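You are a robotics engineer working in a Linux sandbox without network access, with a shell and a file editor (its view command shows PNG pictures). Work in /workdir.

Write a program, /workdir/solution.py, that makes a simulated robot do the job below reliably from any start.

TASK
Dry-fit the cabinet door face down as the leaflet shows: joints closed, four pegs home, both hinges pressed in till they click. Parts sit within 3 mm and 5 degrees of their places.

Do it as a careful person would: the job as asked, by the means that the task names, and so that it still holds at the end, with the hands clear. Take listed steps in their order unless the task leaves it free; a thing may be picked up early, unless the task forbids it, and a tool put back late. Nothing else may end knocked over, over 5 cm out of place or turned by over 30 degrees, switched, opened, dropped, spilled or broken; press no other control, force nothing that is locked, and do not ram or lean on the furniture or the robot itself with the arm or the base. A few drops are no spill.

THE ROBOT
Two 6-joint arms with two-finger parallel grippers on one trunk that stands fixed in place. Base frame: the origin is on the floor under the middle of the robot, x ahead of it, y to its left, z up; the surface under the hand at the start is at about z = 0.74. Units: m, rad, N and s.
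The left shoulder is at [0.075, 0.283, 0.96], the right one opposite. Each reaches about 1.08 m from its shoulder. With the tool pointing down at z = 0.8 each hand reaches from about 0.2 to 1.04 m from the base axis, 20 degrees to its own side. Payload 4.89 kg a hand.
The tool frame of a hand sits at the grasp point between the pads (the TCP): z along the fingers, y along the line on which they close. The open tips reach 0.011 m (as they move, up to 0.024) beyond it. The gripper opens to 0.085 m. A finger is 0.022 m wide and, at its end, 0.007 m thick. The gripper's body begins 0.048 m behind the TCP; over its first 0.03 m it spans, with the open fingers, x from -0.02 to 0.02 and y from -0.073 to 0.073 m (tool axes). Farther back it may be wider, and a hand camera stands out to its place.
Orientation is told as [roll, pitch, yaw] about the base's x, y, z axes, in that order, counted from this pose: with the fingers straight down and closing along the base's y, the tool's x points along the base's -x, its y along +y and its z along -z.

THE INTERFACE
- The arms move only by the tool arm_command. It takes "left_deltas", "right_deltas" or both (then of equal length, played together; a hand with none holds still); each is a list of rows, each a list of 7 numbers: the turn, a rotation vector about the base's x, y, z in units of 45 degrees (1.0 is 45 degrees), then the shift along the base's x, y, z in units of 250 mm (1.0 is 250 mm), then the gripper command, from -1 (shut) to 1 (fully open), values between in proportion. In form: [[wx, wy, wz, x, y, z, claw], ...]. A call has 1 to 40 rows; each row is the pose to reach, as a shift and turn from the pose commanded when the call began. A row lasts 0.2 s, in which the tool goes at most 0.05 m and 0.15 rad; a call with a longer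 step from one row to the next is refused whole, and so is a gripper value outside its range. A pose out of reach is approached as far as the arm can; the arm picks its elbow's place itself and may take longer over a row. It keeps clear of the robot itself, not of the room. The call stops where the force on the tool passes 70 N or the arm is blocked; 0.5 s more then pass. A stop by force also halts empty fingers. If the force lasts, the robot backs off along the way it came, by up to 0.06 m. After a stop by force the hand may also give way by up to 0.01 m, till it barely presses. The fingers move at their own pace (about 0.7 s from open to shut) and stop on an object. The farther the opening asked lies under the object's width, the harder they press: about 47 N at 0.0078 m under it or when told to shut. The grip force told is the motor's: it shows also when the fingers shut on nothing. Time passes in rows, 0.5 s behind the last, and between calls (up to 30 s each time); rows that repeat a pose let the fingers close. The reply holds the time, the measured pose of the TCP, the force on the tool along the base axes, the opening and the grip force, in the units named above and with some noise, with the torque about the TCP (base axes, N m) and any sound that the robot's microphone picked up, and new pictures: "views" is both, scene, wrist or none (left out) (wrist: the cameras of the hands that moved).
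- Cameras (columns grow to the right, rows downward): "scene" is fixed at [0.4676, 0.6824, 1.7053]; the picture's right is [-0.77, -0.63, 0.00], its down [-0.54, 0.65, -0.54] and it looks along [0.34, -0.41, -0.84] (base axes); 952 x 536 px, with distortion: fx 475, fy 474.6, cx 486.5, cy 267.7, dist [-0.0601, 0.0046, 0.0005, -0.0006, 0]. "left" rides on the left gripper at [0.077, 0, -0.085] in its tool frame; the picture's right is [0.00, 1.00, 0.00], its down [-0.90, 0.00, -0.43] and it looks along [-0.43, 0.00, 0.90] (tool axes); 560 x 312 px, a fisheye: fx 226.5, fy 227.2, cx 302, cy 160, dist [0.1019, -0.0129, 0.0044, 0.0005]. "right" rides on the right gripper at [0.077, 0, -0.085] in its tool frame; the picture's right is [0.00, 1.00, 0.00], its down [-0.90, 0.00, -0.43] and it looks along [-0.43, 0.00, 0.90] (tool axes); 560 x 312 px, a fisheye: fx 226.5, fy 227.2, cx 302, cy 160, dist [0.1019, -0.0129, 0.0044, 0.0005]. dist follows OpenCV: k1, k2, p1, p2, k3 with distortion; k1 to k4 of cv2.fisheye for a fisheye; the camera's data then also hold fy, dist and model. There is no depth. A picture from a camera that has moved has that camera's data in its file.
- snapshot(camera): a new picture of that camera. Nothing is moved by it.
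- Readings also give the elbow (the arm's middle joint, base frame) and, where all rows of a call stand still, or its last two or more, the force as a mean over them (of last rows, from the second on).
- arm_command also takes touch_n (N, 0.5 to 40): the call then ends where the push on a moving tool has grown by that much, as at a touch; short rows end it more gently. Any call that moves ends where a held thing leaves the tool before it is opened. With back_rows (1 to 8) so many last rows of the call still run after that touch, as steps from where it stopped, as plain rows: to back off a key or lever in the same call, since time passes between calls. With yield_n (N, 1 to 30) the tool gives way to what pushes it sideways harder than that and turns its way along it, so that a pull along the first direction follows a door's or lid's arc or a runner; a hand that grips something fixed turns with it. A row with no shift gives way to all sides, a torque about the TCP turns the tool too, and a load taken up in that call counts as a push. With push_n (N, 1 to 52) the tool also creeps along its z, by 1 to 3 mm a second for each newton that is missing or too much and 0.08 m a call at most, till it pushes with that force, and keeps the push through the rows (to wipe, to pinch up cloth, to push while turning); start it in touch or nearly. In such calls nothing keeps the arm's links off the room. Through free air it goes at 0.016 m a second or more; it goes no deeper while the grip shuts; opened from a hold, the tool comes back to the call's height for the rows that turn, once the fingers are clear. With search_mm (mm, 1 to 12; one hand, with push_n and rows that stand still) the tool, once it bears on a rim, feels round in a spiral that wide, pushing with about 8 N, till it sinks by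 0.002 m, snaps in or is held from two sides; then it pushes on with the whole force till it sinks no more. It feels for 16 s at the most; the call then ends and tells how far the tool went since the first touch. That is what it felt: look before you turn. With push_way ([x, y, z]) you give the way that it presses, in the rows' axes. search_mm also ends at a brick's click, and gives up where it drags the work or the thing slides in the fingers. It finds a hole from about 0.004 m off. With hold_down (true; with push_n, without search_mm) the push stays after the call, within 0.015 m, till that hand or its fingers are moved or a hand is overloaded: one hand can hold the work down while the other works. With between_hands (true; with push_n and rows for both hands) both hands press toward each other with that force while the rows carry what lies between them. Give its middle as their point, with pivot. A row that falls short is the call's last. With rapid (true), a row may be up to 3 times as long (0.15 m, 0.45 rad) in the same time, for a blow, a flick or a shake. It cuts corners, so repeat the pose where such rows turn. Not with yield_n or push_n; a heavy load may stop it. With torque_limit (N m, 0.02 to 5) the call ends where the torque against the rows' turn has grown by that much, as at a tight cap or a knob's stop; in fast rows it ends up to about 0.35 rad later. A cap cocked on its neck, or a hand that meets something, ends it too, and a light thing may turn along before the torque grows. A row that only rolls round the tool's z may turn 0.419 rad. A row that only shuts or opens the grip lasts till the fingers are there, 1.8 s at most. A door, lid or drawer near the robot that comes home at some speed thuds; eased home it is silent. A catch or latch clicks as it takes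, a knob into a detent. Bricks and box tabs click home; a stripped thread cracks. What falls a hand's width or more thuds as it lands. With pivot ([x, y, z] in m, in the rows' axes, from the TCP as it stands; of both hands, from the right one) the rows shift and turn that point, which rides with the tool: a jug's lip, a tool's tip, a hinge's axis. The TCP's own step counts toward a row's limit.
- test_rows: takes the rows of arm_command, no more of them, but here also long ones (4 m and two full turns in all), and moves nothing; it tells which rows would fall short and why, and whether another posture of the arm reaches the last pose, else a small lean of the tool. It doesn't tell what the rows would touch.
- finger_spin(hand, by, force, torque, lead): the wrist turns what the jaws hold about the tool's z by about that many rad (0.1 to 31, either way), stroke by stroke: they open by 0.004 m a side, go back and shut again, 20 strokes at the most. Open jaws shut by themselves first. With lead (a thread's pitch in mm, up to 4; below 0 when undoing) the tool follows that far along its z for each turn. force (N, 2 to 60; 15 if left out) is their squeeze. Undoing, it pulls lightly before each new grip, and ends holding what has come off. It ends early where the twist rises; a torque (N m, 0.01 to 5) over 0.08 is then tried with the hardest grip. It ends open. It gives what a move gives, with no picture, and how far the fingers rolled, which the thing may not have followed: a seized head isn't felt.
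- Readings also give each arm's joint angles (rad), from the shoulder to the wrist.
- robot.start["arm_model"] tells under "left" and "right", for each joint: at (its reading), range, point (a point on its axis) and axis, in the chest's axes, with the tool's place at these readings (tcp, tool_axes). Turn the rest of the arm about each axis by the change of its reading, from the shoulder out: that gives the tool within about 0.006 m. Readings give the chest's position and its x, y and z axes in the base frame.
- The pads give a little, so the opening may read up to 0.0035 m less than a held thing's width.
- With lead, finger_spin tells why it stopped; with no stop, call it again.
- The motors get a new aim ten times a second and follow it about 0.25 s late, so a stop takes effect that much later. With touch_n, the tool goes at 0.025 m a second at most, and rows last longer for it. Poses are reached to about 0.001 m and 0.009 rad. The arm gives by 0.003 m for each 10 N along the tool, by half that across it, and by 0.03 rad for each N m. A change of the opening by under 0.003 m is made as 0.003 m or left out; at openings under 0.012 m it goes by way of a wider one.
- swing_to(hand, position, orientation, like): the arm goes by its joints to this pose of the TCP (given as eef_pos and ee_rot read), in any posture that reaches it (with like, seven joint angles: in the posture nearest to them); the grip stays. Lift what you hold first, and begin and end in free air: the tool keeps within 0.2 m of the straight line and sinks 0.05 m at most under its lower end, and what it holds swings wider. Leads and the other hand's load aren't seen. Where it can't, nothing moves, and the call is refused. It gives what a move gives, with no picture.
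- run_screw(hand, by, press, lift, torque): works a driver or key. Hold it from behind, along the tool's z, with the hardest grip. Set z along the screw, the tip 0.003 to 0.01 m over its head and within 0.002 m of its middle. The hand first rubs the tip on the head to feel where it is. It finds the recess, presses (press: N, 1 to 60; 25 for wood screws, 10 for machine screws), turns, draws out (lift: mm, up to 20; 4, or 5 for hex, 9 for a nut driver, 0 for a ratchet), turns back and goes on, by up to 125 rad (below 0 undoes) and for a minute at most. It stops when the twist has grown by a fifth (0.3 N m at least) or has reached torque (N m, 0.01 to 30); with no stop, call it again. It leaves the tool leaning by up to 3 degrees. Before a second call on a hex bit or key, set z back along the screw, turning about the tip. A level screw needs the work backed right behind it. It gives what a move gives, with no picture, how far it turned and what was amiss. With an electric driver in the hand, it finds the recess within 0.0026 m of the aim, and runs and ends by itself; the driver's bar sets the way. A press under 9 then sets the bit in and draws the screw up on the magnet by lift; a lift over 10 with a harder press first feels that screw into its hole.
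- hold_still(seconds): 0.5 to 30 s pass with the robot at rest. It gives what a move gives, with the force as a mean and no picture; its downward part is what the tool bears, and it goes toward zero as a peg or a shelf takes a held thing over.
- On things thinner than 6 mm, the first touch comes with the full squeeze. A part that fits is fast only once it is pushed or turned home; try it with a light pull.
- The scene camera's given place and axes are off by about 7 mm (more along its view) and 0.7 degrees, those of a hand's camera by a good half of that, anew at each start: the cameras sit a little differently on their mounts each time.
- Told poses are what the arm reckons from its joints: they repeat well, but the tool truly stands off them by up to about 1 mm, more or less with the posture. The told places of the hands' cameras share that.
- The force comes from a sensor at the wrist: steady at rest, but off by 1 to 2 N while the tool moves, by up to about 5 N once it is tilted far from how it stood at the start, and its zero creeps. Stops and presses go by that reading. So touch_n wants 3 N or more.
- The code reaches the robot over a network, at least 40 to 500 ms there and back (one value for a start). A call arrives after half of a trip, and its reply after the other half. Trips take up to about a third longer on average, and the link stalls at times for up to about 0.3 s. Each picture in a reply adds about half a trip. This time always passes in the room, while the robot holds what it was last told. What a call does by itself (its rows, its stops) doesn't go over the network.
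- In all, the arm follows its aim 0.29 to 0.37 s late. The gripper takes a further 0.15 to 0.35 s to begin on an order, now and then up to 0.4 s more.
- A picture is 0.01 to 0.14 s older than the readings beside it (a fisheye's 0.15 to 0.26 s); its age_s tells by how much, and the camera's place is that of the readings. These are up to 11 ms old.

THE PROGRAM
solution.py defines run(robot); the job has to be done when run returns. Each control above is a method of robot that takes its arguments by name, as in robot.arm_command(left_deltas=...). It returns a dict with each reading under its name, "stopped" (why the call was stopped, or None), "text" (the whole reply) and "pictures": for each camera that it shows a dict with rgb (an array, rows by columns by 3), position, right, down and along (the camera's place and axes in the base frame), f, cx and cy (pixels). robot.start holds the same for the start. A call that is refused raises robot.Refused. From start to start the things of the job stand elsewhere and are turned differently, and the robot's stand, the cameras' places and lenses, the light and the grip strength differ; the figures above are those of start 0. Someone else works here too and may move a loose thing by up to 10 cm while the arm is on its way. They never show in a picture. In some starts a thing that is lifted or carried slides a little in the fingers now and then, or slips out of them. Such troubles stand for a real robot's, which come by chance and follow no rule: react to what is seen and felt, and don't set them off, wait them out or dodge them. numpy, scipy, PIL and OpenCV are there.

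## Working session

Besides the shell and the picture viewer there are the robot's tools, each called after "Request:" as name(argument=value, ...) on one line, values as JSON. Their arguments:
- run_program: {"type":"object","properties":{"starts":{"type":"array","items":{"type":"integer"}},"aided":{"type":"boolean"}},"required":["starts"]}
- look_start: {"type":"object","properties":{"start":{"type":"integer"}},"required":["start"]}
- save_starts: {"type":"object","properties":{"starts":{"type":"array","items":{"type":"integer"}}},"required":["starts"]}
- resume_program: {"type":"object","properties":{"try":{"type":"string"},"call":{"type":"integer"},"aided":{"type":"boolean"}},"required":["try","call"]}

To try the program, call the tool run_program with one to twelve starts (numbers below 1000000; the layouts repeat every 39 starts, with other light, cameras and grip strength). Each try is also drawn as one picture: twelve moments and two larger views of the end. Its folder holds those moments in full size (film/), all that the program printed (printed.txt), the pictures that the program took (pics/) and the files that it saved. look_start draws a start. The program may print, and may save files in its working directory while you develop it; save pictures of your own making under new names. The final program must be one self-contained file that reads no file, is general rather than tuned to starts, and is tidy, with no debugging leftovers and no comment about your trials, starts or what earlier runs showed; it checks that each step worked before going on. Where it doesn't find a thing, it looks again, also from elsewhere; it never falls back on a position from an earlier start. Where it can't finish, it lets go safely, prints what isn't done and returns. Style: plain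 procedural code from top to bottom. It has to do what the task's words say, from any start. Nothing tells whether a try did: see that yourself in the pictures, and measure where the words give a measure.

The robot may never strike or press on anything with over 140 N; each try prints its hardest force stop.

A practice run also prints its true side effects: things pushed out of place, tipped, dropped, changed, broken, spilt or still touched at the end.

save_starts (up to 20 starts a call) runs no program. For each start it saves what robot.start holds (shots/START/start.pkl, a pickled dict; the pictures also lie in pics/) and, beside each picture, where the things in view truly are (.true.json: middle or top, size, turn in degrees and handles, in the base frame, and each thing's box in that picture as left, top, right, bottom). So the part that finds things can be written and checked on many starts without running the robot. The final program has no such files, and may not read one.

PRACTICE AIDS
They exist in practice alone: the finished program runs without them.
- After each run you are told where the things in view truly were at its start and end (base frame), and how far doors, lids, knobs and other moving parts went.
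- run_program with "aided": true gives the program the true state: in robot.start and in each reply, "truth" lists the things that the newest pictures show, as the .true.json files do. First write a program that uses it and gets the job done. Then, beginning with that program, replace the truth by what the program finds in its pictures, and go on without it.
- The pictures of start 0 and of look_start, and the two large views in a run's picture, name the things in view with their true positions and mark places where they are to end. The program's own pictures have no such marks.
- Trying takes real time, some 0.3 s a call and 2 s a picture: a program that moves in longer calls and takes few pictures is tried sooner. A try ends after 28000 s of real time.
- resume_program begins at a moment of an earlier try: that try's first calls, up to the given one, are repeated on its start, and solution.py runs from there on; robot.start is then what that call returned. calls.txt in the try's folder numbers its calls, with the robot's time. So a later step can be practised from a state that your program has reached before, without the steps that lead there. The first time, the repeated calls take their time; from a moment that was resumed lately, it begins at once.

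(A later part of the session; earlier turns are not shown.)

```bash
cd /workdir; sed -n 660,1130p solution.py
```

```text
DOWN = np.diag([-1.0, 1, -1, 1])  # the tool's axes when it points straight down
BOARD_FRONT = -0.3  # from the door's place
CORNER, SHAPE = np.array([0.45, -0.7]), (400, 825)
LEVELS = TABLE + 0.0005 + np.r_[np.arange(0, 0.1, 0.004), np.arange(0.1, 0.31, 0.015)]


def backed(T, by):
    return T @ frame([0, 0, -by])


def posture(hand, tools):
    """For poses of the tool: the arm's stretch and heading, the last joint's angle, and
    points along the underside of the wrist's housing."""
    x, z = tools[..., :3, 0], tools[..., :3, 2]
    wrist = tools[..., :3, 3] - 0.242 * z
    out = wrist - [0.06, 0.42 * SIDE[hand], 0.96]
    swerve = np.arcsin(np.minimum(1, 0.134 / np.hypot(out[..., 0], out[..., 1])))
    heading = np.arctan2(out[..., 1], out[..., 0]) + SIDE[hand] * swerve
    across = np.stack([-np.sin(heading), np.cos(heading), 0 * heading], -1)
    link = unit(np.cross(z, across))
    arm = out - 0.1 * link
    stretch = np.sqrt(dot(arm, arm) - dot(arm, across) ** 2)
    roll = np.arctan2(dot(np.cross(link, x), z), -dot(x, link))
    housing = [wrist - 0.1 * link - 0.06 * Z + SIDE[hand] * s * across for s in (-0.05, 0, 0.05, 0.1, 0.15, 0.2)]
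    return stretch, heading, roll, np.stack(housing, -2)


def hand_points(opening):
    """Points on the fingers, the camera and the wrist, in the tool's frame."""
    inner, tip = opening / 2, fingertip(max(0, opening - 0.012))
    fingers = [(0.011, inner, tip), (0.011, inner + 0.008, tip), (0.011, inner + 0.012, tip - 0.018),
               (0.011, inner + 0.017, tip - 0.036), (0.019, inner + 0.032, tip - 0.044), (0.02, 0.07, -0.06)]
    points = [(s * x, t * y, z) for x, y, z in fingers for s in (-1, 0, 1) for t in (-1, 1)]
    points += [(x, y, z) for x in (0.06, 0.095) for y in (-0.025, 0, 0.025) for z in (-0.078, -0.12)]
    for radius, z in ((0.042, -0.08), (0.048, -0.13), (0.062, -0.19), (0.066, -0.25)):
        points += [(radius * np.cos(a), radius * np.sin(a), z) for a in np.arange(12) * 30 * DEG]
    return np.array(points)


def floor(points):
    """The height of the board or the table under the points."""
    x, y, _ = np.moveaxis(apply(inverse(state["place"]), points), -1, 0)
    table = np.where((x > BOARD_FRONT - 0.03) & (abs(y) < 0.6), TABLE, 0)
    return np.where((x > BOARD_FRONT) & (x < 0.05) & (abs(y) < 0.44), BOARD, table)


def fixtures():
    """The fence, the leaflet that leans back behind it, and the pegs' holder, as posed boxes."""
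    fence = (0.025, -0.156, -0.02), (0.045, 0.156, -0.005)
    steps = [((0.064 + 0.008 * k, -0.212, -0.03), (0.27, 0.212, -0.012 + 0.0165 * k)) for k in range(17)]
    holder = (-0.0175, -0.019, -0.02), (0.0175, 0.019, HOLDER_DEPTH - 0.02)
    return ([(state["place"], fence)] + [(state["leaflet"], box) for box in steps]
            + [(T, holder) for T in state["holder"]])


def height_map(without=None, more=()):
    """For each cell, the height of the highest thing that stands there."""
    boxes = [(part["pose"], box) for part in parts if part is not without for box in BOXES[part["kind"]]]
    solids = [apply(T, lattice(*box, 1)) for T, box in boxes + fixtures() + list(more)]
    top = np.zeros(SHAPE, np.float32)
    for corners in sorted(solids, key=lambda c: c[:, 2].max()):
        cells = np.rint((corners[:, :2] - CORNER) / CELL).astype(np.int32)
        cv2.fillConvexPoly(top, cv2.convexHull(cells[:, ::-1].copy()), corners[:, 2].max())
    return top


def cell_of(points):
    cell = np.clip(np.rint((points[..., :2] - CORNER) / CELL).astype(int), 0, np.subtract(SHAPE, 1))
    return cell[..., 0], cell[..., 1]


def terrain(without=None):
    """For each cell, the height at which something that falls there comes to rest."""
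    points = np.r_[CORNER, 0] + CELL * np.moveaxis(np.indices((*SHAPE, 1))[..., 0], 0, -1)
    return cv2.erode(np.maximum(height_map(without), floor(points)), np.ones((3, 3)))


def room_map(without=None, more=()):
    """For each level and cell, the distance across to the nearest thing that stands higher."""
    top = height_map(without, more)
    return CELL * np.array([cv2.distanceTransform(np.uint8(top < z), cv2.DIST_L2, 3) for z in LEVELS])


def clearance(room, points):
    """The least distance of each set of points from the things in the room."""
    level = np.maximum(0, np.searchsorted(LEVELS, points[..., 2]) - 1)
    return room[(level, *cell_of(points))].min(-1)


def strain(hand, tools, room, points):
    """How awkward poses of the tool are: 0 if free and easy, infinite if blocked or out of reach."""
    stretch, _, roll, housing = posture(hand, tools)
    points = np.concatenate([apply_all(tools, points), housing], -2)
    gap = clearance(room, points)
    above = ((points[..., 2] - floor(points)).min(-1) > 0.0005) & (tools[..., 2, 2] < -0.55)
    cost = (np.maximum(0, 0.014 - gap) / 0.006) ** 2 + (np.maximum(0, stretch - 0.76) / 0.035) ** 2
    return np.where((gap > 0) & above & (stretch < 0.803) & (abs(roll) < 2.85), cost, np.inf)


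# ---------------------------------------------------------------- moving the arms

SAG = dict.fromkeys(COUNT, 0.015) | {"hinge": 0.045}  # how far a part can slide down in the fingers


def tool(hand):
    return frame(readings[hand + "_eef_pos"], *readings[hand + "_ee_rot"][::-1]) @ DOWN


def force(hand):
    return np.array(readings[hand + "_contact_force"])


def miss(hand, goal):
    """How far the tool is from a pose, a turn counted on a lever of 0.1 m."""
    off = inverse(goal) @ tool(hand)
    return max(np.linalg.norm(off[:3, 3]), 0.1 * np.linalg.norm(turn_vector(off[:3, :3])))


def between(hand, start, goal, step=0.045):
    """Poses from start to goal; the tool turns about the vertical the way that the wrist allows."""
    ends = []
    for T in (start, goal):
        lean = unit(np.cross(-Z, T[:3, 2])) * np.arccos(np.clip(-T[2, 2], -1, 1))
        x, heading = -turn(-lean) @ T[:3, 0], posture(hand, T)[1]
        ends.append(np.r_[T[:3, 3], lean[:2], heading + wrap(np.arctan2(x[1], x[0]) - heading)])
    way = ends[1] - ends[0]
    count = int(max(np.linalg.norm(way[:3]) / step, np.linalg.norm(way[3:]) / 0.13)) + 1
    return [turned(frame(s[:3], s[5]) @ DOWN, [s[3], s[4], 0]) for s in np.linspace(*ends, count + 1)[1:]]


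def follow(hand, poses, **options):
    """Lead the tool through the poses. Tells whether it was stopped on the way."""
    claw = 2 * state[hand] / 0.085 - 1
    while poses:
        start = aims[hand]
        turns = [turn_vector(T[:3, :3] @ start[:3, :3].T) for T in poses[:40]]
        count = next((i for i, t in enumerate(turns) if np.linalg.norm(t) > 2.5), len(turns))
        rows = [[*t / (45 * DEG), *(T[:3, 3] - start[:3, 3]) / 0.25, claw] for t, T in zip(turns[:count], poses)]
        reply = state["robot"].arm_command(**{hand + "_deltas": rows}, **options)
        readings.update(reply)
        state["sounds"] += str(reply.get("heard", ""))
        aims[hand] = tool(hand) if reply["stopped"] else poses[count - 1]
        if "left the tool" in str(reply["stopped"]):
            state["held"] = None
            raise Trouble("a part slipped out of the %s hand" % hand)
        if reply["stopped"]:
            return True
        poses = poses[count:]
    return False


def move(hand, goal, step=0.045, **options):
    return follow(hand, between(hand, aims[hand], goal, step), **options)


def nudge(hand, shift, step=0.045, **options):
    return move(hand, shifted(aims[hand], shift), step, **options)


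def line_up(hand, goal, point):
    """Correct the tool's pose till a point that it holds (tool axes) is where it would be at goal."""
    for _ in range(3):
        twist = turn_vector(goal[:3, :3] @ tool(hand)[:3, :3].T)
        twist *= abs(twist) > 0.0055  # the wrist turns in steps of half a degree
        off = apply(goal, point) - apply(turned(tool(hand), twist), point)
        if not twist.any() and np.linalg.norm(off) < 0.0004:
            break
        if move(hand, shifted(turned(aims[hand], twist), 0.7 * off), touch_n=5):
            break


def grip(hand, opening):
    state[hand] = opening
    follow(hand, [aims[hand]] * 2)


def sweep(hand, stops):
    """Go through free air by way of some poses, and come to rest at the last."""
    poses = [T for a, b in zip([aims[hand]] + stops, stops) if not np.allclose(a, b) for T in between(hand, a, b)]
    if follow(hand, poses + [stops[-1]] * 2):
        raise Trouble("the %s hand was stopped on its way" % hand)
    if miss(hand, stops[-1]) > 0.0015:
        aims[hand] = tool(hand)
        move(hand, stops[-1])
    if miss(hand, stops[-1]) > 0.004:
        aims[hand] = tool(hand)
        raise Trouble("the %s hand did not get where it was sent" % hand)


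def fly(hand, goal):
    """Rise above everything on the table and go straight to a pose up there."""
    sweep(hand, [shifted(aims[hand], max(0, 0.98 - aims[hand][2, 3]) * Z), goal])


def park(hand):
    fly(hand, frame([0.52, 0.55 * SIDE[hand], 1.06]) @ DOWN)


def use(hand):
    """Get the other hand out of the way."""
    if state["working"] not in (hand, None):
        park(state["working"])
    state["working"] = hand


def travel(hand, goal, load=None):
    """Bring the tool to a pose in free air by the lowest way that keeps clear of everything."""
    use(hand)
    start, room = aims[hand], room_map(load)
    carried = apply(inverse(load["grasp"]), body(load["kind"])) if load else np.zeros((0, 3))
    points = np.vstack([carried, hand_points(max(state[hand], readings[hand + "_width"]))])
    routes = []
    for lift in (0, 0.02, 0.045, 0.08, 0.14):
        for lane in (np.inf, -0.06, -0.13, -0.2) + (() if load else (-0.28,)):  # loads stay over the table
            height = min(max(start[2, 3], goal[2, 3]), 0.86) + lift
            ups = [shifted(T, max(0, height - T[2, 3]) * Z) for T in (start, goal)]
            pulls = [max(0, T[0, 3] - state["place"][0, 3] - lane) for T in ups]
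            stops = [start, ups[0], *(shifted(T, -by * X) for T, by in zip(ups, pulls)), ups[1], goal]
            legs = [(a, b) for a, b in zip(stops, stops[1:]) if not np.allclose(a, b)] or [(goal, goal)]
            path = np.array([start] + [T for a, b in legs for T in between(hand, a, b, 0.015)])
            stretch, _, roll, housing = posture(hand, path)
            swept = np.concatenate([apply_all(path, points), housing], -2)
            across = swept[path[:, 2, 3] > height - 0.001]
            across[:, len(carried):, 2] -= 0.008
            across[:, :len(carried), 2] -= SAG[load["kind"]] if load else 0
            gap = clearance(room, across).min() if across[..., 2].min() > BOARD else 0
            cost = 200 * max(0, 0.015 - gap) + 2 * (clearance(room, swept).min() <= 0) + 3 * lift + np.mean(pulls)
            routes.append((cost + 100 * max(0, stretch.max() - 0.805) + 5 * (abs(roll).max() > 3), stops[1:]))
        if min(cost for cost, _ in routes) < 3 * lift + 0.1:
            break
    cost, stops = min(routes, key=lambda route: route[0])
    sweep(hand, stops)


def picture(hand):
    shot = state["robot"].snapshot(camera=hand)["pictures"][hand]
    return make_view(hand, shot, tool(hand), readings[hand + "_width"])


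# ---------------------------------------------------------------- choosing grasps and ways

GIRTH = dict.fromkeys(WOOD, (0.05, 0, 0)) | {"hinge": (0.0125, 0.018, 0), "peg": (0.008, 0.008, 0.04)}
HALF_TURN, QUARTER_TURN = frame(yaw=np.pi), frame(yaw=np.pi / 2)


def width(kind, grasp):
    """How much of a part lies between the pads."""
    return abs(grasp[:3, 1]) @ GIRTH[kind]


def opening_for(kind, grasp):
    return width(kind, grasp) + 0.013


def pinch(opening, x, lowest, pitch, roll=0):
    """The tool, closing along y, with its fingertips at x and their lower corner at a height."""
    pitch, roll = pitch * DEG, roll * DEG
    T = frame([x, 0, lowest + 0.011 * abs(np.sin(pitch))], 0, pitch, roll) @ DOWN
    return backed(T, fingertip(opening))


def make_grasps(kind):
    """The poses of the tool on a part of this kind, and what speaks against each."""
    lying = inverse(REST[kind][0])
    if kind in WOOD:
        depths = ((0.0098, 0), (0.0075, 0.7)) if kind == "plank" else ((0.015, 0), (0.012, 0.5))
        options = [(QUARTER_TURN @ pinch(0.05, x, -depth, pitch), cost + abs(x) * 30 + abs(pitch) / 30)
                   for x in (0, -0.02, 0.02, -0.04, 0.04) for pitch in (0, -20, 20) for depth, cost in depths]
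    elif kind == "hinge":
        options = [(pinch(0.018, 0.004 - 0.012 * np.sin(pitch * DEG), -0.02, pitch), cost)
                   for pitch, cost in ((-25, 0), (-33, 0.4), (-40, 1), (25, 0.3))]
        for lying, z in ((lying, 0), (inverse(REST[kind][2]), -0.0015)):  # with its back up, or its front
            options += [(lying @ pinch(0.018, -0.003 - 0.00027 * pitch, z + lowest, pitch), abs(pitch) / 100)
                        for pitch, lowest in ((-52, 0.0033), (-20, 0.006), (0, 0.007), (15, 0.007), (30, 0.006))]
            options += [(lying @ pinch(0.018, -0.005, z + lowest, pitch, roll), cost + abs(roll) / 6)
                        for pitch, lowest, cost in ((0, 0.0105, 0.4), (-12, 0.0105, 0.4), (0, 0.0125, 1.5))
                        for roll in (0, -10, 10, -20, 20)]
        for side in (-1, 1):  # on its side
            options += [(frame([0.0034, 0, 0], side * yaw * DEG) @ pinch(0.0125, x, lowest, pitch), 2)
                        for yaw, x, lowest, pitch in ((90, 0, -0.02, -53), (90, 0.004, -0.008, -99),
                                                      (70, 0.006, -0.008, -99), (110, 0.006, -0.008, -99))]
    else:
        options = [(pinch(0.008, -0.009 * np.sin(pitch * DEG), 0.005, pitch), (pitch / 25) ** 2)
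                   for pitch in (0, -10, -20, -28, -35, -42)]
        options += [(lying @ pinch(0.008, -0.007, 0.001, -45), 3.5)]
        options += [(lying @ pinch(0.008, x, 0.001, pitch), 20 * abs(x) + abs(pitch) / 15)
                    for x in (0, -0.012, -0.022) for pitch in (0, -15, 15)]
        options += [(lying @ QUARTER_TURN @ pinch(0.04, x, 0.001, pitch), 2 + 100 * abs(x))
                    for x, pitch in ((0, 0), (0.008, 0), (-0.008, 0), (0.009, -20))]
    options += [(T @ HALF_TURN, cost) for T, cost in options]
    return np.array([T for T, _ in options]), np.array([cost for _, cost in options])


GRASPS = {kind: make_grasps(kind) for kind in COUNT}


def likes(kind, pose):
    """The poses in which a part looks and fits the same as in this one."""
    if kind == "peg" and lean_of(pose) > 1:
        return [pose, pose @ frame(roll=np.pi)]
    count = {"plank": 2, "peg": 24}.get(kind, 1)
    return [pose @ frame(yaw=2 * np.pi * k / count) for k in range(count)]


def grasp_costs(kind, poses, room):
    """The cost of taking or leaving a part, for each of its poses, each hand and each grasp."""
    grasps, costs = GRASPS[kind]
    tools = np.array(poses)[:, None] @ grasps
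    points = np.array([hand_points(opening_for(kind, grasp)) for grasp in grasps])
    stages = (tools, backed(tools, 0.03), backed(tools, 0.09), shifted(tools, 0.04 * Z))
    return costs + np.stack([np.max([strain(hand, T, room, points) for T in stages], axis=0)
                             + 0.3 * posture(hand, tools)[0] for hand in SIDE], axis=1)


def free_spots(part, room):
    """Poses in which a part would stand, or lie as it does now, level and clear of the rest,
    and the cost of each."""
    kind = part["kind"]
    rests = [rest for rest in REST[kind] if lean_of(rest) < 1 or rest is nearest_rest(kind, part["pose"])]
    spots = lattice((-0.28, -0.56, 0), (0.02, 0.56, 0), 0.017)[::2]
    brink = np.maximum(0, np.maximum(-0.19 - spots[:, 0], abs(spots[:, 1]) - 0.46))  # small parts might roll off
    spots = apply(state["place"], spots)
    spots[:, 2] = floor(spots)
    turns = np.array([frame(yaw=a * DEG) @ rest for a in range(0, 360, 30) for rest in rests])
    poses = np.array([frame(at) for at in spots])[:, None] @ turns
    points = apply_all(poses, body(kind))
    level = np.all([floor(points + by) == spots[:, 2, None, None]
                    for by in lattice((-0.004, -0.004, 0), (0.004, 0.004, 0), 1)[::2]], axis=(0, -1))
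    gap = clearance(room, points)
    usable = np.argwhere(level & (gap > 0.016))
    chosen = tuple(np.random.default_rng(0).permutation(usable)[:500].T)
    costs = (np.maximum(0, 0.04 - gap) / 0.02) ** 2 + (kind not in WOOD) * (brink[:, None] / 0.05) ** 2
    return poses[chosen], costs[chosen]


def plan(part, targets, extra=0, relays=True):
    """The cheapest way to bring a part to one of the targets, directly or with stops on free
    spots. Gives the cost, and of the first leg the hand, the grasp, where the part is taken,
    where it is left, and whether that is the target."""
    kind, room = part["kind"], room_map(part)
    sources = likes(kind, part["pose"])
    taking = grasp_costs(kind, sources, room)
    distance = np.linalg.norm(np.array(targets)[:, :3, 3] - part["pose"][:3, 3], axis=1)
    leaving = grasp_costs(kind, targets, room) + (extra + distance)[:, None, None]
    leaving += np.where((np.array(targets)[:, None] @ GRASPS[kind][0])[:, None, :, 2, 2] > -0.69, np.inf, 0)
    ends = list(targets)
    if relays and (taking.min(0) + leaving.min(0)).min() > 3:
        spots, cost = free_spots(part, room)
        stopping = grasp_costs(kind, spots, room)
        onward = (stopping + leaving.min(0)).min((1, 2)) + cost + 1.5
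        twice = (stopping + (stopping + onward[:, None, None]).min(0)).min((1, 2)) + cost + 1.5
        leaving = np.vstack([leaving, stopping + np.minimum(onward, twice)[:, None, None]])
        ends += list(spots)
    total = taking.min(0) + leaving.min(0)
    h, g = np.unravel_index(total.argmin(), total.shape)
    end = leaving[:, h, g].argmin()
    return {"cost": total[h, g], "hand": list(SIDE)[h], "grasp": GRASPS[kind][0][g],
            "from": sources[taking[:, h, g].argmin()], "to": ends[end], "last": end < len(targets)}


# ---------------------------------------------------------------- looking for the parts

ENOUGH = {"hinge stile": 0.6, "plain stile": 0.7, "rail": 0.7, "plank": 0.8, "hinge": 0.6, "peg": 0.42}
SHAPES = {"hinge": ["hinge", "standing hinge"], "peg": []}


def of_kind(kind, placed):
    return [part for part in parts if part["kind"] == kind and part["placed"] == placed]


def overview():
    """Pictures of the whole table, each time from a little elsewhere."""
    swing = (0, 1, -1)[state["overviews"] % 3]
    state["overviews"] += 1
    views = []
    for hand, lanes in (("left", (0.66, 0.43, 0.19)), ("right", (-0.06, -0.25, -0.44))):
        use(hand)
        state[hand] = 0.085
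        for x, y in [(0.66, y) for y in lanes] + [(0.82, y) for y in lanes[::-1]]:
            fly(hand, frame([x, y + 0.04 * swing, 1.02], 20 * DEG * swing, -5 * DEG * (x > 0.7)) @ DOWN)
            views.append(picture(hand))
    return views


def view_of(hand, point, yaw=0, distance=0.2):
    """A picture of a point from above, or from as nearly above as the hand can get."""
    inward = unit(([0.06, 0.42 * SIDE[hand], 0] - point) * [1, 1, 0])
    poses, costs = [], []
    for pitch in (0, -10, -20, -30):
        for pull in np.arange(0, 0.3, 0.02):
            T = frame(point + pull * inward, yaw * DEG, pitch * DEG) @ DOWN
            poses.append(T @ frame(distance * np.array([0.43, 0, -0.9]) - [0.077, 0, -0.085]))
            costs.append(pull / 0.03 - pitch / 20)
    state[hand] = 0.085
    costs += strain(hand, np.array(poses), room_map(), hand_points(0.085))
    travel(hand, poses[costs.argmin()])
    return picture(hand)


def find_leaflet(views):
    """Where the sheet stands behind the fence, by its white margins."""
    y, up = np.meshgrid(np.arange(-0.12, 0.12, CELL), np.linspace(0.006, 0.06, 7))
    score = 0
    for view in views:
        for side in (-1, 1):
            white = []
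            for out in (0.205, 0.215):
                pixels = project(view, apply(state["place"], np.dstack([0.069 + up / 2, y + side * out, up - 0.028])))
                rgb = sample(view["image"], pixels) + 8
                white.append(np.where(sample(view["room"], pixels) > 3, rgb[..., 2] / rgb[..., 0], np.nan))
            score = score + np.nan_to_num(np.clip(white[0] - white[1], -0.15, 0.15)).sum(0)
    return state["place"] @ frame(y[0, np.convolve(score, np.ones(5), "same").argmax()] * Y)


def find_door():
    """Find the hinge stile at the fence, and set both hand cameras right by it."""
    views = overview()
    places = spot(["hinge stile"], views)["hinge stile"]
    if not len(places):
        raise Trouble("the hinge stile is not to be seen")
    x, y, yaw = places[0]
    state["place"] = frame([x, y, BOARD + 0.019], wrap(2 * yaw) / 2)
    state["leaflet"] = find_leaflet(views)
    for hand in ("right", "left"):
        own = [view_of(hand, state["place"][:3, 3], yaw, distance)
               for yaw, distance in ((70, 0.26), (0, 0.26), (0, 0.18), (-70, 0.26))]
        own.append(view_of(hand, state["place"][:3, 3], -120 * SIDE[hand], 0.26))
        own += [view for view in views if view["hand"] == hand]
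        stile = {"kind": "hinge stile", "pose": state["place"], "placed": True}
        told = mounts[hand]
        fit([stile], own, (12, 8, 8, 5, 5, 3, 2, 1.5), give=1e-5, calibrate=True)
        fit([stile, {"kind": "pads", "pose": np.eye(4)}], own, give=1e-5, calibrate=True)
        if agreement(stile, own)[0] < ENOUGH["hinge stile"]:
            mounts[hand] = told
            raise Trouble("the hinge stile is not to be seen clearly")
    state["place"] = stile["pose"]
    state["leaflet"] = find_leaflet(views)
    parts.append(dict(stile, home=True, place=np.eye(4)))
    survey(views)


def taken(kind, points):
    """Whether points of a part of this kind would lie in one that is known, or on the leaflet."""
    x, y, _ = apply(inverse(state["leaflet"]), np.mean(points, axis=0))
    rivals = [part for part in parts if part["kind"] == kind or (part["kind"] in WOOD and kind in WOOD)]
    return (x > 0.055 and abs(y) < 0.215) or any(inside(part, points, 0.001).mean() > 0.15 for part in rivals)


def peg_candidates(views):
    cover, support = peg_terrain()
    places = [T[:3, 3] for T in peg_seats()]
    places += [place for place in spot_pegs(views) if TABLE / 2 < support[cell_of(place)] < BOARD + 0.022][:25]
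    return [recognise_peg(x, y, views, cover, support) for x, y, _ in places]


def candidates(kind, places, views):
    """Fits of a wooden part or a hinge at the likeliest of the places that are not taken."""
    found, missing = [], COUNT[kind] - len(of_kind(kind, True))
    places = [(shape, place) for shape in SHAPES.get(kind, [kind])
              for place in [p for p in places[shape] if not taken(kind, [(*p[:2], BOARD + 0.01)])][:missing + 3]]
    for shape, place in places:
        found.append(recognise(kind, guesses(shape, *place), views))
    if kind == "hinge" and state["overviews"] > 1:  # it may have fallen into a bore or against an edge
        found += [recognise(kind, [stile["pose"] @ place @ frame(0.003 * Z, a * DEG) for a in (0, -25, 25)], views)
                  for stile, place in free_holes(kind)]
        if sum(part["score"] > 0.85 for part in found) < missing:
            support = terrain()
            found += [recognise(kind, poses, views)
                      for poses in (leaning_guesses(*place, support) for _, place in places) if poses]
    return found
```

```bash
cd /workdir; sed -n 1130,1480p solution.py
```

```text
def identify(views):
    """Find all parts that are not yet placed."""
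    parts[:] = [part for part in parts if part["placed"]]
    wanted = [kind for kind in COUNT if len(of_kind(kind, True)) < COUNT[kind]]
    places = spot([shape for kind in wanted for shape in SHAPES.get(kind, [kind])], views)
    for kind in wanted:
        found = peg_candidates(views) if kind == "peg" else candidates(kind, places, views)
        found.sort(key=lambda part: 0.15 * doubts(part) - part["score"] - 0.1 * (part.get("sunk", 0) > 0))
        for part in found:
            if part["score"] > ENOUGH[kind] and sum(other["kind"] == kind for other in parts) < COUNT[kind]:
                if not taken(kind, apply(part["pose"], body(kind) * 0.6)):
                    if kind == "rail" and groove_evidence(part, views) < 0:
                        part["pose"] = part["pose"] @ HALF_TURN
                    parts.append(part)


def doubts(part):
    """How often a close look has not shown such a part at this place."""
    return sum(kind == part["kind"] and np.linalg.norm(at - part["pose"][:3, 3]) < 0.015
               for kind, at in state["missed"])


def displacement(kind, pose, views, reach):
    """How the fence or the hinge stile has been pushed from a pose, by up to about reach."""
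    starts = lattice(-reach * np.array([1, 1, 0.3]), reach * np.array([1, 1, 0.3]), 0.021)
    for x, y, swing in [np.zeros(3), *sorted(starts, key=np.linalg.norm)]:
        thing = {"kind": kind, "placed": False, "pose": pose @ frame([x, y, 0], swing / 0.15)}
        near = nearest_views(views, thing["pose"][:3, 3], 4)
        fit([thing], near, (9, 5, 3, 1.5), give=1e-5)
        if agreement(thing, near)[0] > 0.62:
            ends = [-0.15 * Y, 0.15 * Y]
            if abs(apply(thing["pose"], ends) - apply(pose, ends)).max() > 0.002:
                return thing["pose"] @ inverse(pose)
            break
    return np.eye(4)


def follow_door(views):
    """Where the board, or the door on it, has been pushed, take note of its new place."""
    board = displacement("fence", state["place"], views, 0.04)
    state["place"] = board @ state["place"]
    state["holder"] = [board @ T for T in state["holder"]]
    by = displacement("hinge stile", door(), views, 0.1)
    for part in parts:
        if part["placed"]:
            part["pose"] = by @ part["pose"]


def survey(views):
    """Find the loose parts afresh, looking again from elsewhere while any is missing."""
    follow_door(views)
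    for looks_left in (2, 1, 0):
        identify(views)
        if len(parts) == sum(COUNT.values()) or not looks_left:
            break
        views = overview() + views[:12]
    for peg in of_kind("peg", False):
        for stile, place in free_holes("peg"):
            if np.linalg.norm((stile["pose"] @ place - peg["pose"])[:3, 3]) < 0.004:  # it has fallen into a hole
                peg.update(placed=True, home=False, stile=stile, place=place)
    pegs = of_kind("peg", False)
    if not state["holder"] and len(pegs) == COUNT["peg"]:
        state["holder"] = [frame(peg["pose"][:3, 3], yaw_of(state["place"])) for peg in pegs]


def confirm(part, views):
    """Measure a loose part anew in close views. Tells whether it lay as it was thought to."""
    kind, before = part["kind"], part["pose"]
    if kind == "peg":
        found = recognise_peg(*before[:2, 3], views, *peg_terrain(part))
        found["pose"] = min(likes(kind, found["pose"]), key=lambda T: abs(T - before).sum())
    else:
        poses = [before]
        if kind == "hinge" and lean_of(before) > 1:  # from afar, it may seem to lie on another side
            poses += guesses(kind, *before[:2, 3], np.arctan2(-before[1, 2], -before[0, 2]))
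        found = recognise(kind, poses, views)
        if found["score"] < ENOUGH[kind] + 0.12:
            shifts = lattice((-0.008, -0.008, 0), (0.008, 0.008, 0), 0.009)[::2] * (2 if kind in WOOD else 0.7)
            found = recognise(kind, poses + [shifted(before, by) for by in shifts], views)
    if found["score"] < ENOUGH[kind]:
        state["missed"].append((kind, before[:3, 3]))
        raise Trouble("a %s is not where it was" % kind)
    part["pose"] = found["pose"]
    if kind == "rail" and groove_evidence(part, views) < -0.05:
        part["pose"] = part["pose"] @ HALF_TURN
    return np.linalg.norm(apply(part["pose"], body(kind)) - apply(before, body(kind)), axis=1).max() < 0.008


def remeasure(part, views):
    """Measure a part of the door anew in close views."""
    before, best = part["pose"], (0, part["pose"])
    for reaches in ((4, 3, 2, 1.5), (10, 6, 4, 2, 1.5), (18, 12, 8, 5, 3, 2, 1.5)):
        part["pose"] = before
        fit([part], views, reaches, give=1e-5)
        share, count = agreement(part, views)
        if share > best[0] + 0.03 and count > 20:
            best = share, part["pose"]
        if best[0] > 0.88:
            break
    part["pose"] = best[1] if best[0] > 0.6 else before
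    if best[0] <= 0.6:
        raise Trouble("the %s is not where it was" % part["kind"])


# ---------------------------------------------------------------- taking and leaving parts

ZONE = (-0.275, -0.16, -0.03), (0.03, 0.16, 0.03)  # what the assembly needs, from the door's place


def check_hold(hand, part):
    off = readings[hand + "_width"] - width(part["kind"], part["grasp"])
    if abs(off) > (0.006 if part["kind"] == "hinge" else 0.0035):
        raise Trouble("the %s hand does not hold the %s" % (hand, part["kind"]))


def close_on(hand, part, grasp):
    """Come down on a part that has just been measured, and grip it."""
    goal = part["pose"] @ grasp
    state[hand] = opening_for(part["kind"], grasp)
    if miss(hand, backed(goal, 0.09)) > 0.012:
        travel(hand, backed(goal, 0.07))
    move(hand, backed(goal, 0.028), 0.03)
    if move(hand, goal, 0.004, touch_n=7):
        raise Trouble("a finger met something beside the %s" % part["kind"])
    grip(hand, 0)
    off = inverse(goal) @ tool(hand)  # the jaws set the part right only across their pads
    part["grasp"] = grasp @ frame(off[:3, 3] * [1, 0, 1], 0, turn_vector(off[:3, :3])[1])
    check_hold(hand, part)


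def take(part, leg):
    """Look at a part closely and lift it, unless it lies otherwise than was planned for."""
    hand, part["pose"] = leg["hand"], leg["from"]
    state[hand] = opening_for(part["kind"], leg["grasp"])
    above, room, views = backed(part["pose"] @ leg["grasp"], 0.09), room_map(), []
    sides = np.array([[above @ frame(side * by * Y) for by in (0.125, 0.1, 0.075, 0.05)] for side in (-1, 1)])
    costs = strain(hand, sides, room, hand_points(state[hand])) + [0, 0.5, 1.5, 3]
    for side in costs.min(1).argsort()[:1 if part["kind"] in WOOD else 2]:
        if np.isfinite(costs[side].min()):
            travel(hand, sides[side, costs[side].argmin()])
            views.append(picture(hand))
    travel(hand, above)
    views.append(picture(hand))
    if not confirm(part, views):
        return False
    close_on(hand, part, leg["grasp"])
    state["held"] = part
    nudge(hand, 0.03 * Z, 0.015)
    check_hold(hand, part)
    return True


def let_go(hand):
    if miss(hand, aims[hand]) > 0.0015:  # stop pressing first
        move(hand, tool(hand), 0.01)
    grip(hand, min(0.085, readings[hand + "_width"] + 0.011))
    state["held"] = None
    move(hand, backed(aims[hand], 0.07), 0.025)


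def lower(hand, part, pose):
    """Carry a part over a pose and ease it down. Tells whether it got there."""
    goal = pose @ part["grasp"]
    travel(hand, shifted(goal, (SAG[part["kind"]] + 0.01) * Z), part)
    check_hold(hand, part)
    move(hand, goal, 0.003, touch_n=5)
    check_hold(hand, part)
    return tool(hand)[2, 3] < goal[2, 3] + 0.008


def bring(part, targets, extra=0, but_last=False):
    """Bring a part to one of the targets; with but_last, give the last leg instead of going it."""
    for other in list(parts):
        higher = middle(other)[2] > middle(part)[2] + 0.001
        if higher and not other["placed"] and inside(part, apply(other["pose"], body(other["kind"])), 0.004).any():
            put_aside(other)
    box = around(middle(part), 0.07)
    if np.isinf(awkwardness(part)) and any(np.isfinite(awkwardness(other)) for other in lying_in(box, part)):
        clear(box, part)
    for _ in range(6):
        leg = plan(part, targets, extra)
        if np.isinf(leg["cost"]):
            state["missed"].append((part["kind"], part["pose"][:3, 3]))
            raise Trouble("there is no way to move the %s" % part["kind"])
        if leg["last"] and but_last:
            return leg
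        if take(part, leg):
            landed = lower(leg["hand"], part, leg["to"])
            if landed or part["kind"] not in WOOD:  # a small part that has slid is best left on the free spot
                part["pose"] = leg["to"]
                let_go(leg["hand"])
            if not landed:
                raise Trouble("the %s touches down too early" % part["kind"])
            if leg["last"]:
                return leg
    raise Trouble("the %s does not get to its place" % part["kind"])


def middle(part):
    return apply(part["pose"], body(part["kind"])).mean(0)


def put_aside(part, box=ZONE):
    spots, costs = free_spots(part, room_map(part, [(state["place"], ZONE), (state["place"], box)]))
    if not len(spots):
        raise Trouble("there is no room to put the %s aside" % part["kind"])
    bring(part, spots, costs)


def clear(box, but):
    """Put aside what lies in a box, the part that is easiest to get at first."""
    for _ in lying_in(box, but):
        if lying_in(box, but):
            put_aside(min(lying_in(box, but), key=awkwardness), box)


def awkwardness(part):
    return grasp_costs(part["kind"], [part["pose"]], room_map(part)).min()


def around(point, by):
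    at = apply(inverse(state["place"]), point)
    return at - [by, by, 0.06], at + [by, by, 0.06]


def lying_in(box, but):
    """The loose parts, but for one, that reach into a box given from the door's place."""
    def reaches_in(part):
        q = apply(inverse(state["place"]) @ part["pose"], body(part["kind"]))
        return ((q > box[0]) & (q < box[1])).all(1).any()
    return [part for part in parts if part is not but and not part["placed"] and reaches_in(part)]


def recover():
    """Put back what a hand still holds, and get the hand free."""
    hand, part = state["working"], state["held"]
    if part and readings[hand + "_width"] > 0.004:
        try:
            nudge(hand, 0.02 * Z, 0.015)
            lower(hand, part, part["pose"])
        except Trouble:
            nudge(hand, -0.15 * Z, 0.004, touch_n=5)
    if hand:
        let_go(hand)


# ---------------------------------------------------------------- the frame and the planks

RAIL_X, RAIL_Y, PLAIN_X = -0.101, 0.125, -0.202  # places in the door, from the hinge stile
PLANK_Z = -0.0004


def give_up(what):
    print("Not done:", what)


def hinge_stile():
    return of_kind("hinge stile", True)[0]


def door():
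    return hinge_stile()["pose"]


def door_views(hand, points, distance=0.2):
    """Pictures of points of the door; with no hand given, by the one that gets over them better."""
    hand = hand or handier(door() @ frame([*np.mean(points, axis=0), 0.1]) @ DOWN)
    return [view_of(hand, apply(door(), [x, y, 0]), distance=distance) for x, y in points]


def along_door(T, by):
    return shifted(T, state["place"][:3, :3] @ by)


def ahead(hand, goal):
    """How far the tool still has to go towards the fence to be at a pose."""
    return (goal[:3, 3] - tool(hand)[:3, 3]) @ state["place"][:3, 0]


def loose(kind):
    if not of_kind(kind, False):
        raise Trouble("no %s is to be seen" % kind)
    return of_kind(kind, False)


def handier(pose):
    """The hand that reaches a pose of the tool more easily."""
    return min(SIDE, key=lambda hand: posture(hand, pose)[0] - 0.04 * (hand == state["working"]))


def dip(hand, pose, opening):
    """Bring empty fingers down to a pose beside a part."""
    state[hand] = opening
    travel(hand, shifted(pose, 0.03 * Z))
    if move(hand, pose, 0.004, touch_n=7):
        raise Trouble("a finger met something beside the door")


def free_end(rail):
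    return apply(rail["pose"], [0, 0.09 * np.sign(rail["place"][1, 3]), 0])


def mouth():
    """The door's frame as the free ends of the two rails give it."""
    rails = of_kind("rail", True)
    yaw = np.mean([yaw_of(rail["pose"] @ inverse(rail["place"])) for rail in rails])
    return frame(np.mean([free_end(rail) for rail in rails], axis=0), yaw) @ frame([0.09 - RAIL_X, 0, 0])


def square_rails(hand):
    """Where the rails are not parallel, swing them right by their free tenons. Tells whether they were."""
    rails = of_kind("rail", True)
    apart = np.linalg.norm(free_end(rails[0]) - free_end(rails[1]))
    if abs(apart - 2 * RAIL_Y) < 0.001:
        return True
    for rail in rails:
        y = rail["place"][1, 3]
        if abs(apply(inverse(door()), free_end(rail))[1] - y) > 0.0005:
            pose = door() @ frame([RAIL_X - 0.093, y, fingertip(0.03) - 0.015]) @ DOWN
            dip(hand, pose, 0.042)
            line_up(hand, pose, np.zeros(3))
            grip(hand, 0.028)
            let_go(hand)
    return False


def upright_grasp(part, poses):
    """The hand and the upright grasp in the middle that do best for all these poses of a part."""
    costs = grasp_costs(part["kind"], poses, room_map(part))[0]
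    grasps = GRASPS[part["kind"]][0]
    stretch = np.array([posture(hand, poses[-1] @ grasps)[0] for hand in SIDE])
    costs = costs + 100 * np.maximum(0, stretch - 0.77) + 20 * (abs(grasps[:, 1, 3]) > 0.001)
    h, g = np.unravel_index(costs.argmin(), costs.shape)
    return list(SIDE)[h], grasps[g]


def advance(hand, goal, step):
    """Go on towards the fence till the tool is abreast of a pose, or gets no farther."""
    for _ in range(4):
        before = ahead(hand, goal)
        stopped = move(hand, along_door(aims[hand], [before, 0, 0]), step, touch_n=5)
        if not stopped or before - ahead(hand, goal) < 0.001 or ahead(hand, goal) < 0.0015:
            break


def slide_in(hand, part, grasp, home, entry, short):
    """Grip a part that lies behind its joint and slide it in till it is short of home by so
    much. It enters the joint at the distance entry from home."""
    close_on(hand, part, grasp)
```

```bash
cd /workdir; sed -n 1480,1843p solution.py
```

```text
    close_on(hand, part, grasp)
    goal, behind = home @ part["grasp"], part["pose"] @ part["grasp"]
    front = home[:3, 3] + (0.1 if part["kind"] == "rail" else 0.025) * state["place"][:3, 0]
    lift = 0 if part["kind"] == "plank" else 0.0004
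    for sideways, up in ((0, 0), (0, -0.0005), (0.0007, 0), (-0.0007, 0), (0, 0.0006), (0.0015, 0), (-0.0015, 0)):
        end = along_door(goal, [0, sideways, lift + up])
        start = along_door(end, [-entry - 0.004, 0, 0])
        nudge(hand, (start[2, 3] - aims[hand][2, 3]) * Z, 0.004)
        if move(hand, start, 0.004, touch_n=7) and move(hand, start, 0.002, touch_n=7) and ahead(hand, start) > 0.003:
            break
        line_up(hand, start, apply(inverse(goal), front))
        check_hold(hand, part)
        advance(hand, along_door(end, [0.01 - entry, 0, 0]), 0.0008)
        if ahead(hand, goal) < entry - 0.007:
            part.update(pose=along_door(home, [-entry, 0, 0]), placed=True, home=False)
            if entry - short > 0.03:
                advance(hand, along_door(end, [-short, 0, 0]), 0.003)
            elif short <= 0:
                advance(hand, along_door(end, [-short, 0, 0]), 0.001)
            part["pose"] = along_door(home, [-ahead(hand, goal), 0, 0])
            return let_go(hand)
        move(hand, along_door(aims[hand], [ahead(hand, start), 0, 0]), 0.003)
    move(hand, behind, 0.004, touch_n=6)
    raise Trouble("the %s does not enter its joint" % part["kind"])


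def astray(part):
    """How far the two ends of a wooden part are from their places, in the door's axes."""
    ends = [(0, s * WOOD[part["kind"]][0], 0) for s in (-1, 1)]
    return apply(inverse(state["place"]) @ part["pose"], ends) - apply(part["place"], ends)


def push(part, firmly):
    """Push a part that has entered its joint home with the flanks of the fingers."""
    opening, rear = (0.012, 0.104) if part["kind"] == "rail" else (0.085, 0.025)
    home = state["place"] @ frame(astray(part)[:, 1].mean() * Y) @ part["place"]
    behind = frame([-rear - 0.011, 0, fingertip(opening) - 0.011]) @ DOWN
    now, goal = (frame(T[:3, 3], yaw_of(T @ inverse(part["place"]))) @ behind for T in (part["pose"], home))
    hand = handier(goal)
    dip(hand, along_door(now, [-0.006, 0, 0]), opening)
    if not move(hand, along_door(goal, [-0.003, 0, 0]), 0.002, touch_n=firmly):
        move(hand, along_door(goal, [0.004, 0, 0]), 0.0005, touch_n=firmly)
    part["pose"] = along_door(home, [-max(0, ahead(hand, goal)), 0, 0])
    back = along_door(aims[hand], [-0.005, 0, 0])
    follow(hand, [back, back, shifted(back, 0.025 * Z), shifted(back, 0.05 * Z)])


def close_joint(part):
    """Look whether a wooden part is home, and push it on while it is not."""
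    x, y = part["place"][:2, 3]
    points = [(x - 0.04, 0.5 * y), (-0.05, 0.9 * y)] if y else [(x + 0.02, -0.06), (x + 0.02, 0.06)]
    if not y and x < -0.12:
        points.append((-0.04, 0))
    ends = [(0, s * WOOD[part["kind"]][0], 0) for s in (-1, 1)]
    for firmly in (5, 6.5, 8, None):
        views = door_views(None, points)
        remeasure(hinge_stile(), views)
        remeasure(part, views)
        gaps = apply(part["place"], ends) - apply(inverse(door()) @ part["pose"], ends)
        if abs(gaps[:, 0]).max() < (0.0012 if firmly else 0.002):
            part["home"] = True
            return
        if firmly:
            push(part, firmly)
    raise Trouble("the joint of the %s does not close" % part["kind"])


def fit_rail():
    lanes = {side: ((-0.265, side * RAIL_Y - 0.05, -0.03), (0, side * RAIL_Y + 0.05, 0.03)) for side in (-1, 1)}
    for rail in of_kind("rail", True):
        del lanes[np.sign(rail["place"][1, 3])]
    places = {side: frame([RAIL_X, side * RAIL_Y, 0], side * 90 * DEG) for side in lanes}
    stages = {side: along_door(door() @ places[side], [-0.042, 0, 0]) for side in lanes}
    choices = [(len(lying_in(lanes[side], rail)) + np.linalg.norm(middle(rail) - stages[side][:3, 3]), rail, side)
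               for rail in loose("rail") for side in lanes]
    _, rail, side = min(choices, key=lambda choice: choice[0])
    rail["place"] = places[side]
    clear(lanes[side], rail)
    for _ in range(3):
        bring(rail, [stages[side]])
        hand, grasp = upright_grasp(rail, [rail["pose"], door() @ rail["place"]])
        views = door_views(hand, [(-0.05, 0.11 * side), (-0.13, 0.01 * side)])
        remeasure(hinge_stile(), views)
        if confirm(rail, views):
            return slide_in(hand, rail, grasp, door() @ rail["place"], 0.028, -0.001)
    raise Trouble("the rail does not stay where it is laid")


def fit_across(kind, place, stage_x, entry, short):
    """Fit a plank between the rails or the plain stile onto them."""
    part = min(loose(kind), key=lambda part: len(lying_in(ZONE, part)) + np.linalg.norm(middle(part) - door()[:3, 3]))
    part["place"] = place
    clear(ZONE, part)
    stage = flat(door() @ frame([stage_x, 0, 0], yaw_of(place)), BOARD + WOOD[kind][2])
    for _ in range(3):
        bring(part, likes(kind, stage))
        part["pose"] = stage
        hand, grasp = upright_grasp(part, [stage, along_door(door() @ place, [-short, 0, 0])])
        for tries_left in (2, 1, 0):
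            views = door_views(hand, [(-0.18, -0.07), (-0.18, 0.07)])
            for rail in of_kind("rail", True):
                remeasure(rail, views)
            staged = confirm(part, views)
            if not staged or not tries_left or square_rails(hand):
                break
        if staged:
            slide_in(hand, part, grasp, mouth() @ place, entry, short)
            return push(part, 4)
    raise Trouble("the %s does not stay where it is laid" % kind)


def fit_plank():
    x = -0.05 * (len(of_kind("plank", True)) + 1)
    fit_across("plank", frame([x, 0, PLANK_Z]), -0.24, x - PLAIN_X, 0.018)


def fit_plain_stile():
    fit_across("plain stile", frame([PLAIN_X, 0, 0], np.pi), -0.25, 0.028, 0.016)


def push_along_fence(along):
    """Push the door back by the rail that stands out, given how far its two stiles are off."""
    off = max(along, key=abs)
    side = np.sign(off)
    x = RAIL_X + np.clip(30 * side * (along[0] - along[1]), -0.06, 0.06)
    clear(((x - 0.03, side * 0.18 + off - 0.03, -0.03), (x + 0.03, side * 0.18 + off + 0.03, 0.03)), None)
    goal = state["place"] @ frame([x, side * 0.1618, fingertip(0) - 0.011]) @ DOWN
    hand = handier(goal)
    dip(hand, along_door(goal, [0, off + side * 0.006, 0]), 0)
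    move(hand, goal, 0.0008, touch_n=8)
    back = along_door(aims[hand], [0, side * 0.005, 0])
    follow(hand, [back, back, shifted(back, 0.025 * Z), shifted(back, 0.05 * Z)])


def straighten_door():
    """Look whether the door has crept, and push it back to the fence and, by a rail, along it."""
    stiles = [hinge_stile()] + of_kind("plain stile", True)
    for tries_left in (6, 5, 4, 3, 2, 1, 0):
        views = door_views(None, [(-0.04, -0.07), (-0.17, 0), (-0.04, 0.07)])
        for stile in stiles:
            remeasure(stile, views)
        for part in parts:
            if part["placed"] and "stile" not in part["kind"]:
                part["pose"] = part.get("stile", stiles[0])["pose"] @ part["place"]
        offs = np.array([astray(stile) for stile in stiles])
        along, gap = offs[..., 1].mean(1), -offs[..., 0].min()
        if gap < 0.001 and abs(along).max() < 0.0016 or not tries_left:
            break
        sideways = gap < 0.004 and abs(along).max() >= 0.0016
        if sideways:
            push_along_fence(along)
        else:
            clear(((-0.27 - gap, -0.08, -0.03), (-0.2, 0.08, 0.03)), None)
            push(stiles[1], 8 - tries_left / 2)
        for stile, off in zip(stiles, offs.mean(1)):
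            stile["pose"] = state["place"] @ frame(off * (X if sideways else Y)) @ stile["place"]
    if max(gap, *abs(along)) > 0.0025:
        give_up("the door is not back in its place")


# ---------------------------------------------------------------- pegs and hinges

TRIES = [(0, 0), (0, 0), (1, 0), (-1, 0), (0, 1), (0, -1), (2, 0), (-2, 0), (1, 1), (-1, -1), (1, -1), (-1, 1)]


def fetch_for(part, stile, place):
    """Measure a hole of a stile, take the part for it, and hold it over the hole."""
    kind = part["kind"]
    for tries_left in (3, 2, 1, 0):
        leg = bring(part, likes(kind, stile["pose"] @ place), but_last=True)
        hand, hole_place = leg["hand"], inverse(stile["pose"]) @ leg["to"]
        x, y, _ = apply(inverse(door()) @ stile["pose"], place[:3, 3])
        remeasure(stile, door_views(hand, [(x, 0.3 * y), (x, y)], 0.18))
        if tries_left == 3 and astray(stile)[:, 0].min() < -0.0015:
            straighten_door()
        elif take(part, leg):
            part.update(stile=stile, place=hole_place)
            travel(hand, shifted(stile["pose"] @ hole_place @ part["grasp"], (SAG[kind] + 0.02) * Z), part)
            return hand
    raise Trouble("the %s does not stay where it is" % kind)


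def look_at_load(hand, part):
    """Measure where an upright part sits in the fingers."""
    check_hold(hand, part)
    view, pose = picture(hand), tool(hand) @ inverse(part["grasp"])
    seen = dict(part, pose=pose, sunk=0)
    fit([seen], [view], (6, 3, 2, 1.5), give=1e-5)
    share, count = agreement(seen, [view])
    by, across = (seen["pose"] - pose)[:3, 3], tool(hand)[:3, 1]
    if unit(camera(view)[:3, 3] - pose[:3, 3])[2] < 0.5:  # from so low, height and distance look alike
        by = across * (by @ across)
    if share < 0.3 and count > 8:
        raise Trouble("the %s has turned in the fingers" % part["kind"])
    if share > min(0.65, 0.07 * count) and count > 5:
        part["grasp"] = inverse(shifted(pose, by - across * np.clip(by @ across, -0.0004, 0.0004))) @ tool(hand)


def height_over(hand, goal):
    return tool(hand)[2, 3] - goal[2, 3]


def enter(hand, part, depth, least):
    """Lower a held part into its hole of this depth, by least at least. Where it meets the rim,
    lift it and try anew."""
    home = part["stile"]["pose"] @ part["place"]
    tip = apply(inverse(home), apply(part["stile"]["pose"], part["place"][:3, 3] * [1, 1, 0]) - depth * Z)
    for x, y in TRIES:
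        if not x and not y:
            look_at_load(hand, part)
        goal = along_door(home, [0.0012 * x, 0.0012 * y, 0]) @ part["grasp"]
        over = shifted(goal, (depth + 0.004) * Z)
        if not move(hand, over, 0.004, touch_n=6):
            line_up(hand, over, apply(inverse(part["grasp"]), tip))
            nudge(hand, -(least + 0.007) * Z, 0.0008, touch_n=5)
        press(hand, 10, lambda: height_over(hand, goal) < depth - least - 0.001)
        check_hold(hand, part)
        early = height_over(hand, goal) - depth
        if early < -least:
            part.update(pose=home, placed=True, home=False)
            state["held"] = None
            return goal
        if early > 0.012:
            raise Trouble("the %s has slid in the fingers" % part["kind"])
        if early > 0.0005:  # it hangs a little lower in the fingers than it did
            part["grasp"] = shifted(part["grasp"], early * Z)
        lift = 0.02 - min(early, 0)  # enough for the part to stand clear of its hole in a picture
        move(hand, shifted(tool(hand), lift * Z), 0.004)
    raise Trouble("the hole for the %s is not to be found" % part["kind"])


def press(hand, most, done):
    """Press straight down step by step, till done says so or the force is at its most."""
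    for _ in range(16):
        if done() or force(hand)[2] > most:
            break
        step = np.clip(0.0005 * (most - force(hand)[2]), 0.002, 0.005)
        if nudge(hand, np.r_[0.0001 * force(hand)[:2], -step], 0.002):
            break


def clicked():
    return "snap" in state["sounds"] or "click" in state["sounds"]


def seat(hand, part, goal, most):
    """Press a hinge till it clicks, or a peg till the tool is at goal, and let go."""
    if part["kind"] == "hinge":
        press(hand, most, lambda: clicked() or height_over(hand, goal) < -0.004)
        part["home"] = clicked()
    else:
        press(hand, 13, lambda: False)
        press(hand, most, lambda: height_over(hand, goal) < 0.0005)
        part["home"] = -0.002 < height_over(hand, goal) < (0.0018 if most > 13 else 0.0007)
    let_go(hand)


def press_on_top(part):
    """Press a peg or a hinge that is in its hole, but not home, with the shut fingers."""
    top = apply(part["pose"], [0, 0, 0.02] if part["kind"] == "peg" else [0.0035, 0, 0.039])
    poses, costs = [], []
    for pitch in (0, -10, -20, -30):
        for yaw in (0, -30, 30):
            corner = [0.011 * (pitch < 0), 0, fingertip(0)]
            poses.append(frame(top, yaw * DEG, pitch * DEG) @ DOWN @ frame(-np.array(corner)))
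            costs.append(-pitch / 10)
    costs = [costs + strain(hand, np.array(poses), room_map(part), hand_points(0)) for hand in SIDE]
    h, best = np.unravel_index(np.argmin(costs), np.shape(costs))
    hand, goal = list(SIDE)[h], poses[best]
    state[hand] = 0
    travel(hand, shifted(goal, 0.025 * Z))
    if not move(hand, shifted(goal, -0.005 * Z), 0.0015, touch_n=5) or height_over(hand, goal) > 0.013:
        part["placed"] = False
        state["missed"].append((part["kind"], part["pose"][:3, 3]))
        raise Trouble("the %s is not in its hole" % part["kind"])
    seat(hand, part, goal, 56)
    if not part["home"]:
        give_up("a %s is not home" % part["kind"])
        part["home"] = True


def free_holes(kind):
    """The stiles' holes that still lack their peg or hinge, each as the stile and the part's place in it."""
    if kind == "hinge":
        holes = [(hinge_stile(), frame([0.0025, y, 0.027])) for y in (-0.07, 0.07)]
    else:
        stiles = [hinge_stile()] + of_kind("plain stile", True)
        holes = [(stile, frame([-0.013, y, 0.004])) for stile in stiles for y in (-RAIL_Y, RAIL_Y)]
    return [(stile, place) for stile, place in holes if not any(
        part["stile"] is stile and abs((part["place"] - place)[1, 3]) < 0.01 for part in of_kind(kind, True))]


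def fill_hole(kind, depth, least, most):
    """Fit a peg or a hinge into the next free hole. What lies at that hole is taken first."""
    stile, place = free_holes(kind)[0]
    box = around(apply(stile["pose"], place[:3, 3]), 0.03)
    targets = likes(kind, stile["pose"] @ place)
    part = min(loose(kind), key=lambda part: (len(lying_in(box, part)), plan(part, targets, relays=False)["cost"],
                                              awkwardness(part)))
    clear(box, part)
    hand = fetch_for(part, stile, place)
    state["sounds"] = ""
    seat(hand, part, enter(hand, part, depth, least), most)


def fit_peg():
    fill_hole("peg", 0.016, 0.007, 13)


def fit_hinge():
    fill_hole("hinge", 0.012, 0.003, 56)


# ---------------------------------------------------------------- the job

FITS = {"hinge stile": find_door, "rail": fit_rail, "plank": fit_plank,
        "plain stile": fit_plain_stile, "peg": fit_peg, "hinge": fit_hinge}
PATIENCE = 12  # setbacks in a row without a further part being fitted


def fit_all(kind):
    """Fit the parts of one kind, and see that each is home before the next."""
    while True:
        for part in of_kind(kind, True):
            if not part["home"]:
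                (close_joint if kind in WOOD else press_on_top)(part)
        if len(of_kind(kind, True)) == COUNT[kind]:
            return
        FITS[kind]()


def run(robot):
    readings.update(robot.start)
    aims.update({hand: tool(hand) for hand in SIDE})
    state.update(robot=robot, left=0.085, right=0.085, working="right", held=None,
                 holder=[], missed=[], overviews=0, sounds="")
    steps = ["hinge stile", "rail", "plank", "plain stile", "door", "peg", "hinge", "door"]
    setbacks, lost = [], False  # for each setback, how many parts were home by then
    while steps and setbacks.count(max(setbacks, default=0)) < PATIENCE:
        try:
            if lost and parts:
                survey(overview())
            lost = False
            if steps[0] == "door":
                straighten_door()
            else:
                fit_all(steps[0])
            steps.pop(0)
        except (Trouble, ValueError, IndexError, cv2.error, robot.Refused) as trouble:
            print("Setback:", trouble)
            setbacks.append(sum(part["placed"] and part["home"] for part in parts))
            lost = True
            if steps[0] in ("peg", "hinge"):
                steps.insert(0, "door")
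            try:
                recover()
            except (Trouble, robot.Refused):
                grip(state["working"], 0.085)
    try:
        park(state["working"])
    except (Trouble, robot.Refused) as trouble:
        print("Setback:", trouble)
    if steps:
        print("Not done:", ", ".join(dict.fromkeys(steps)))
```

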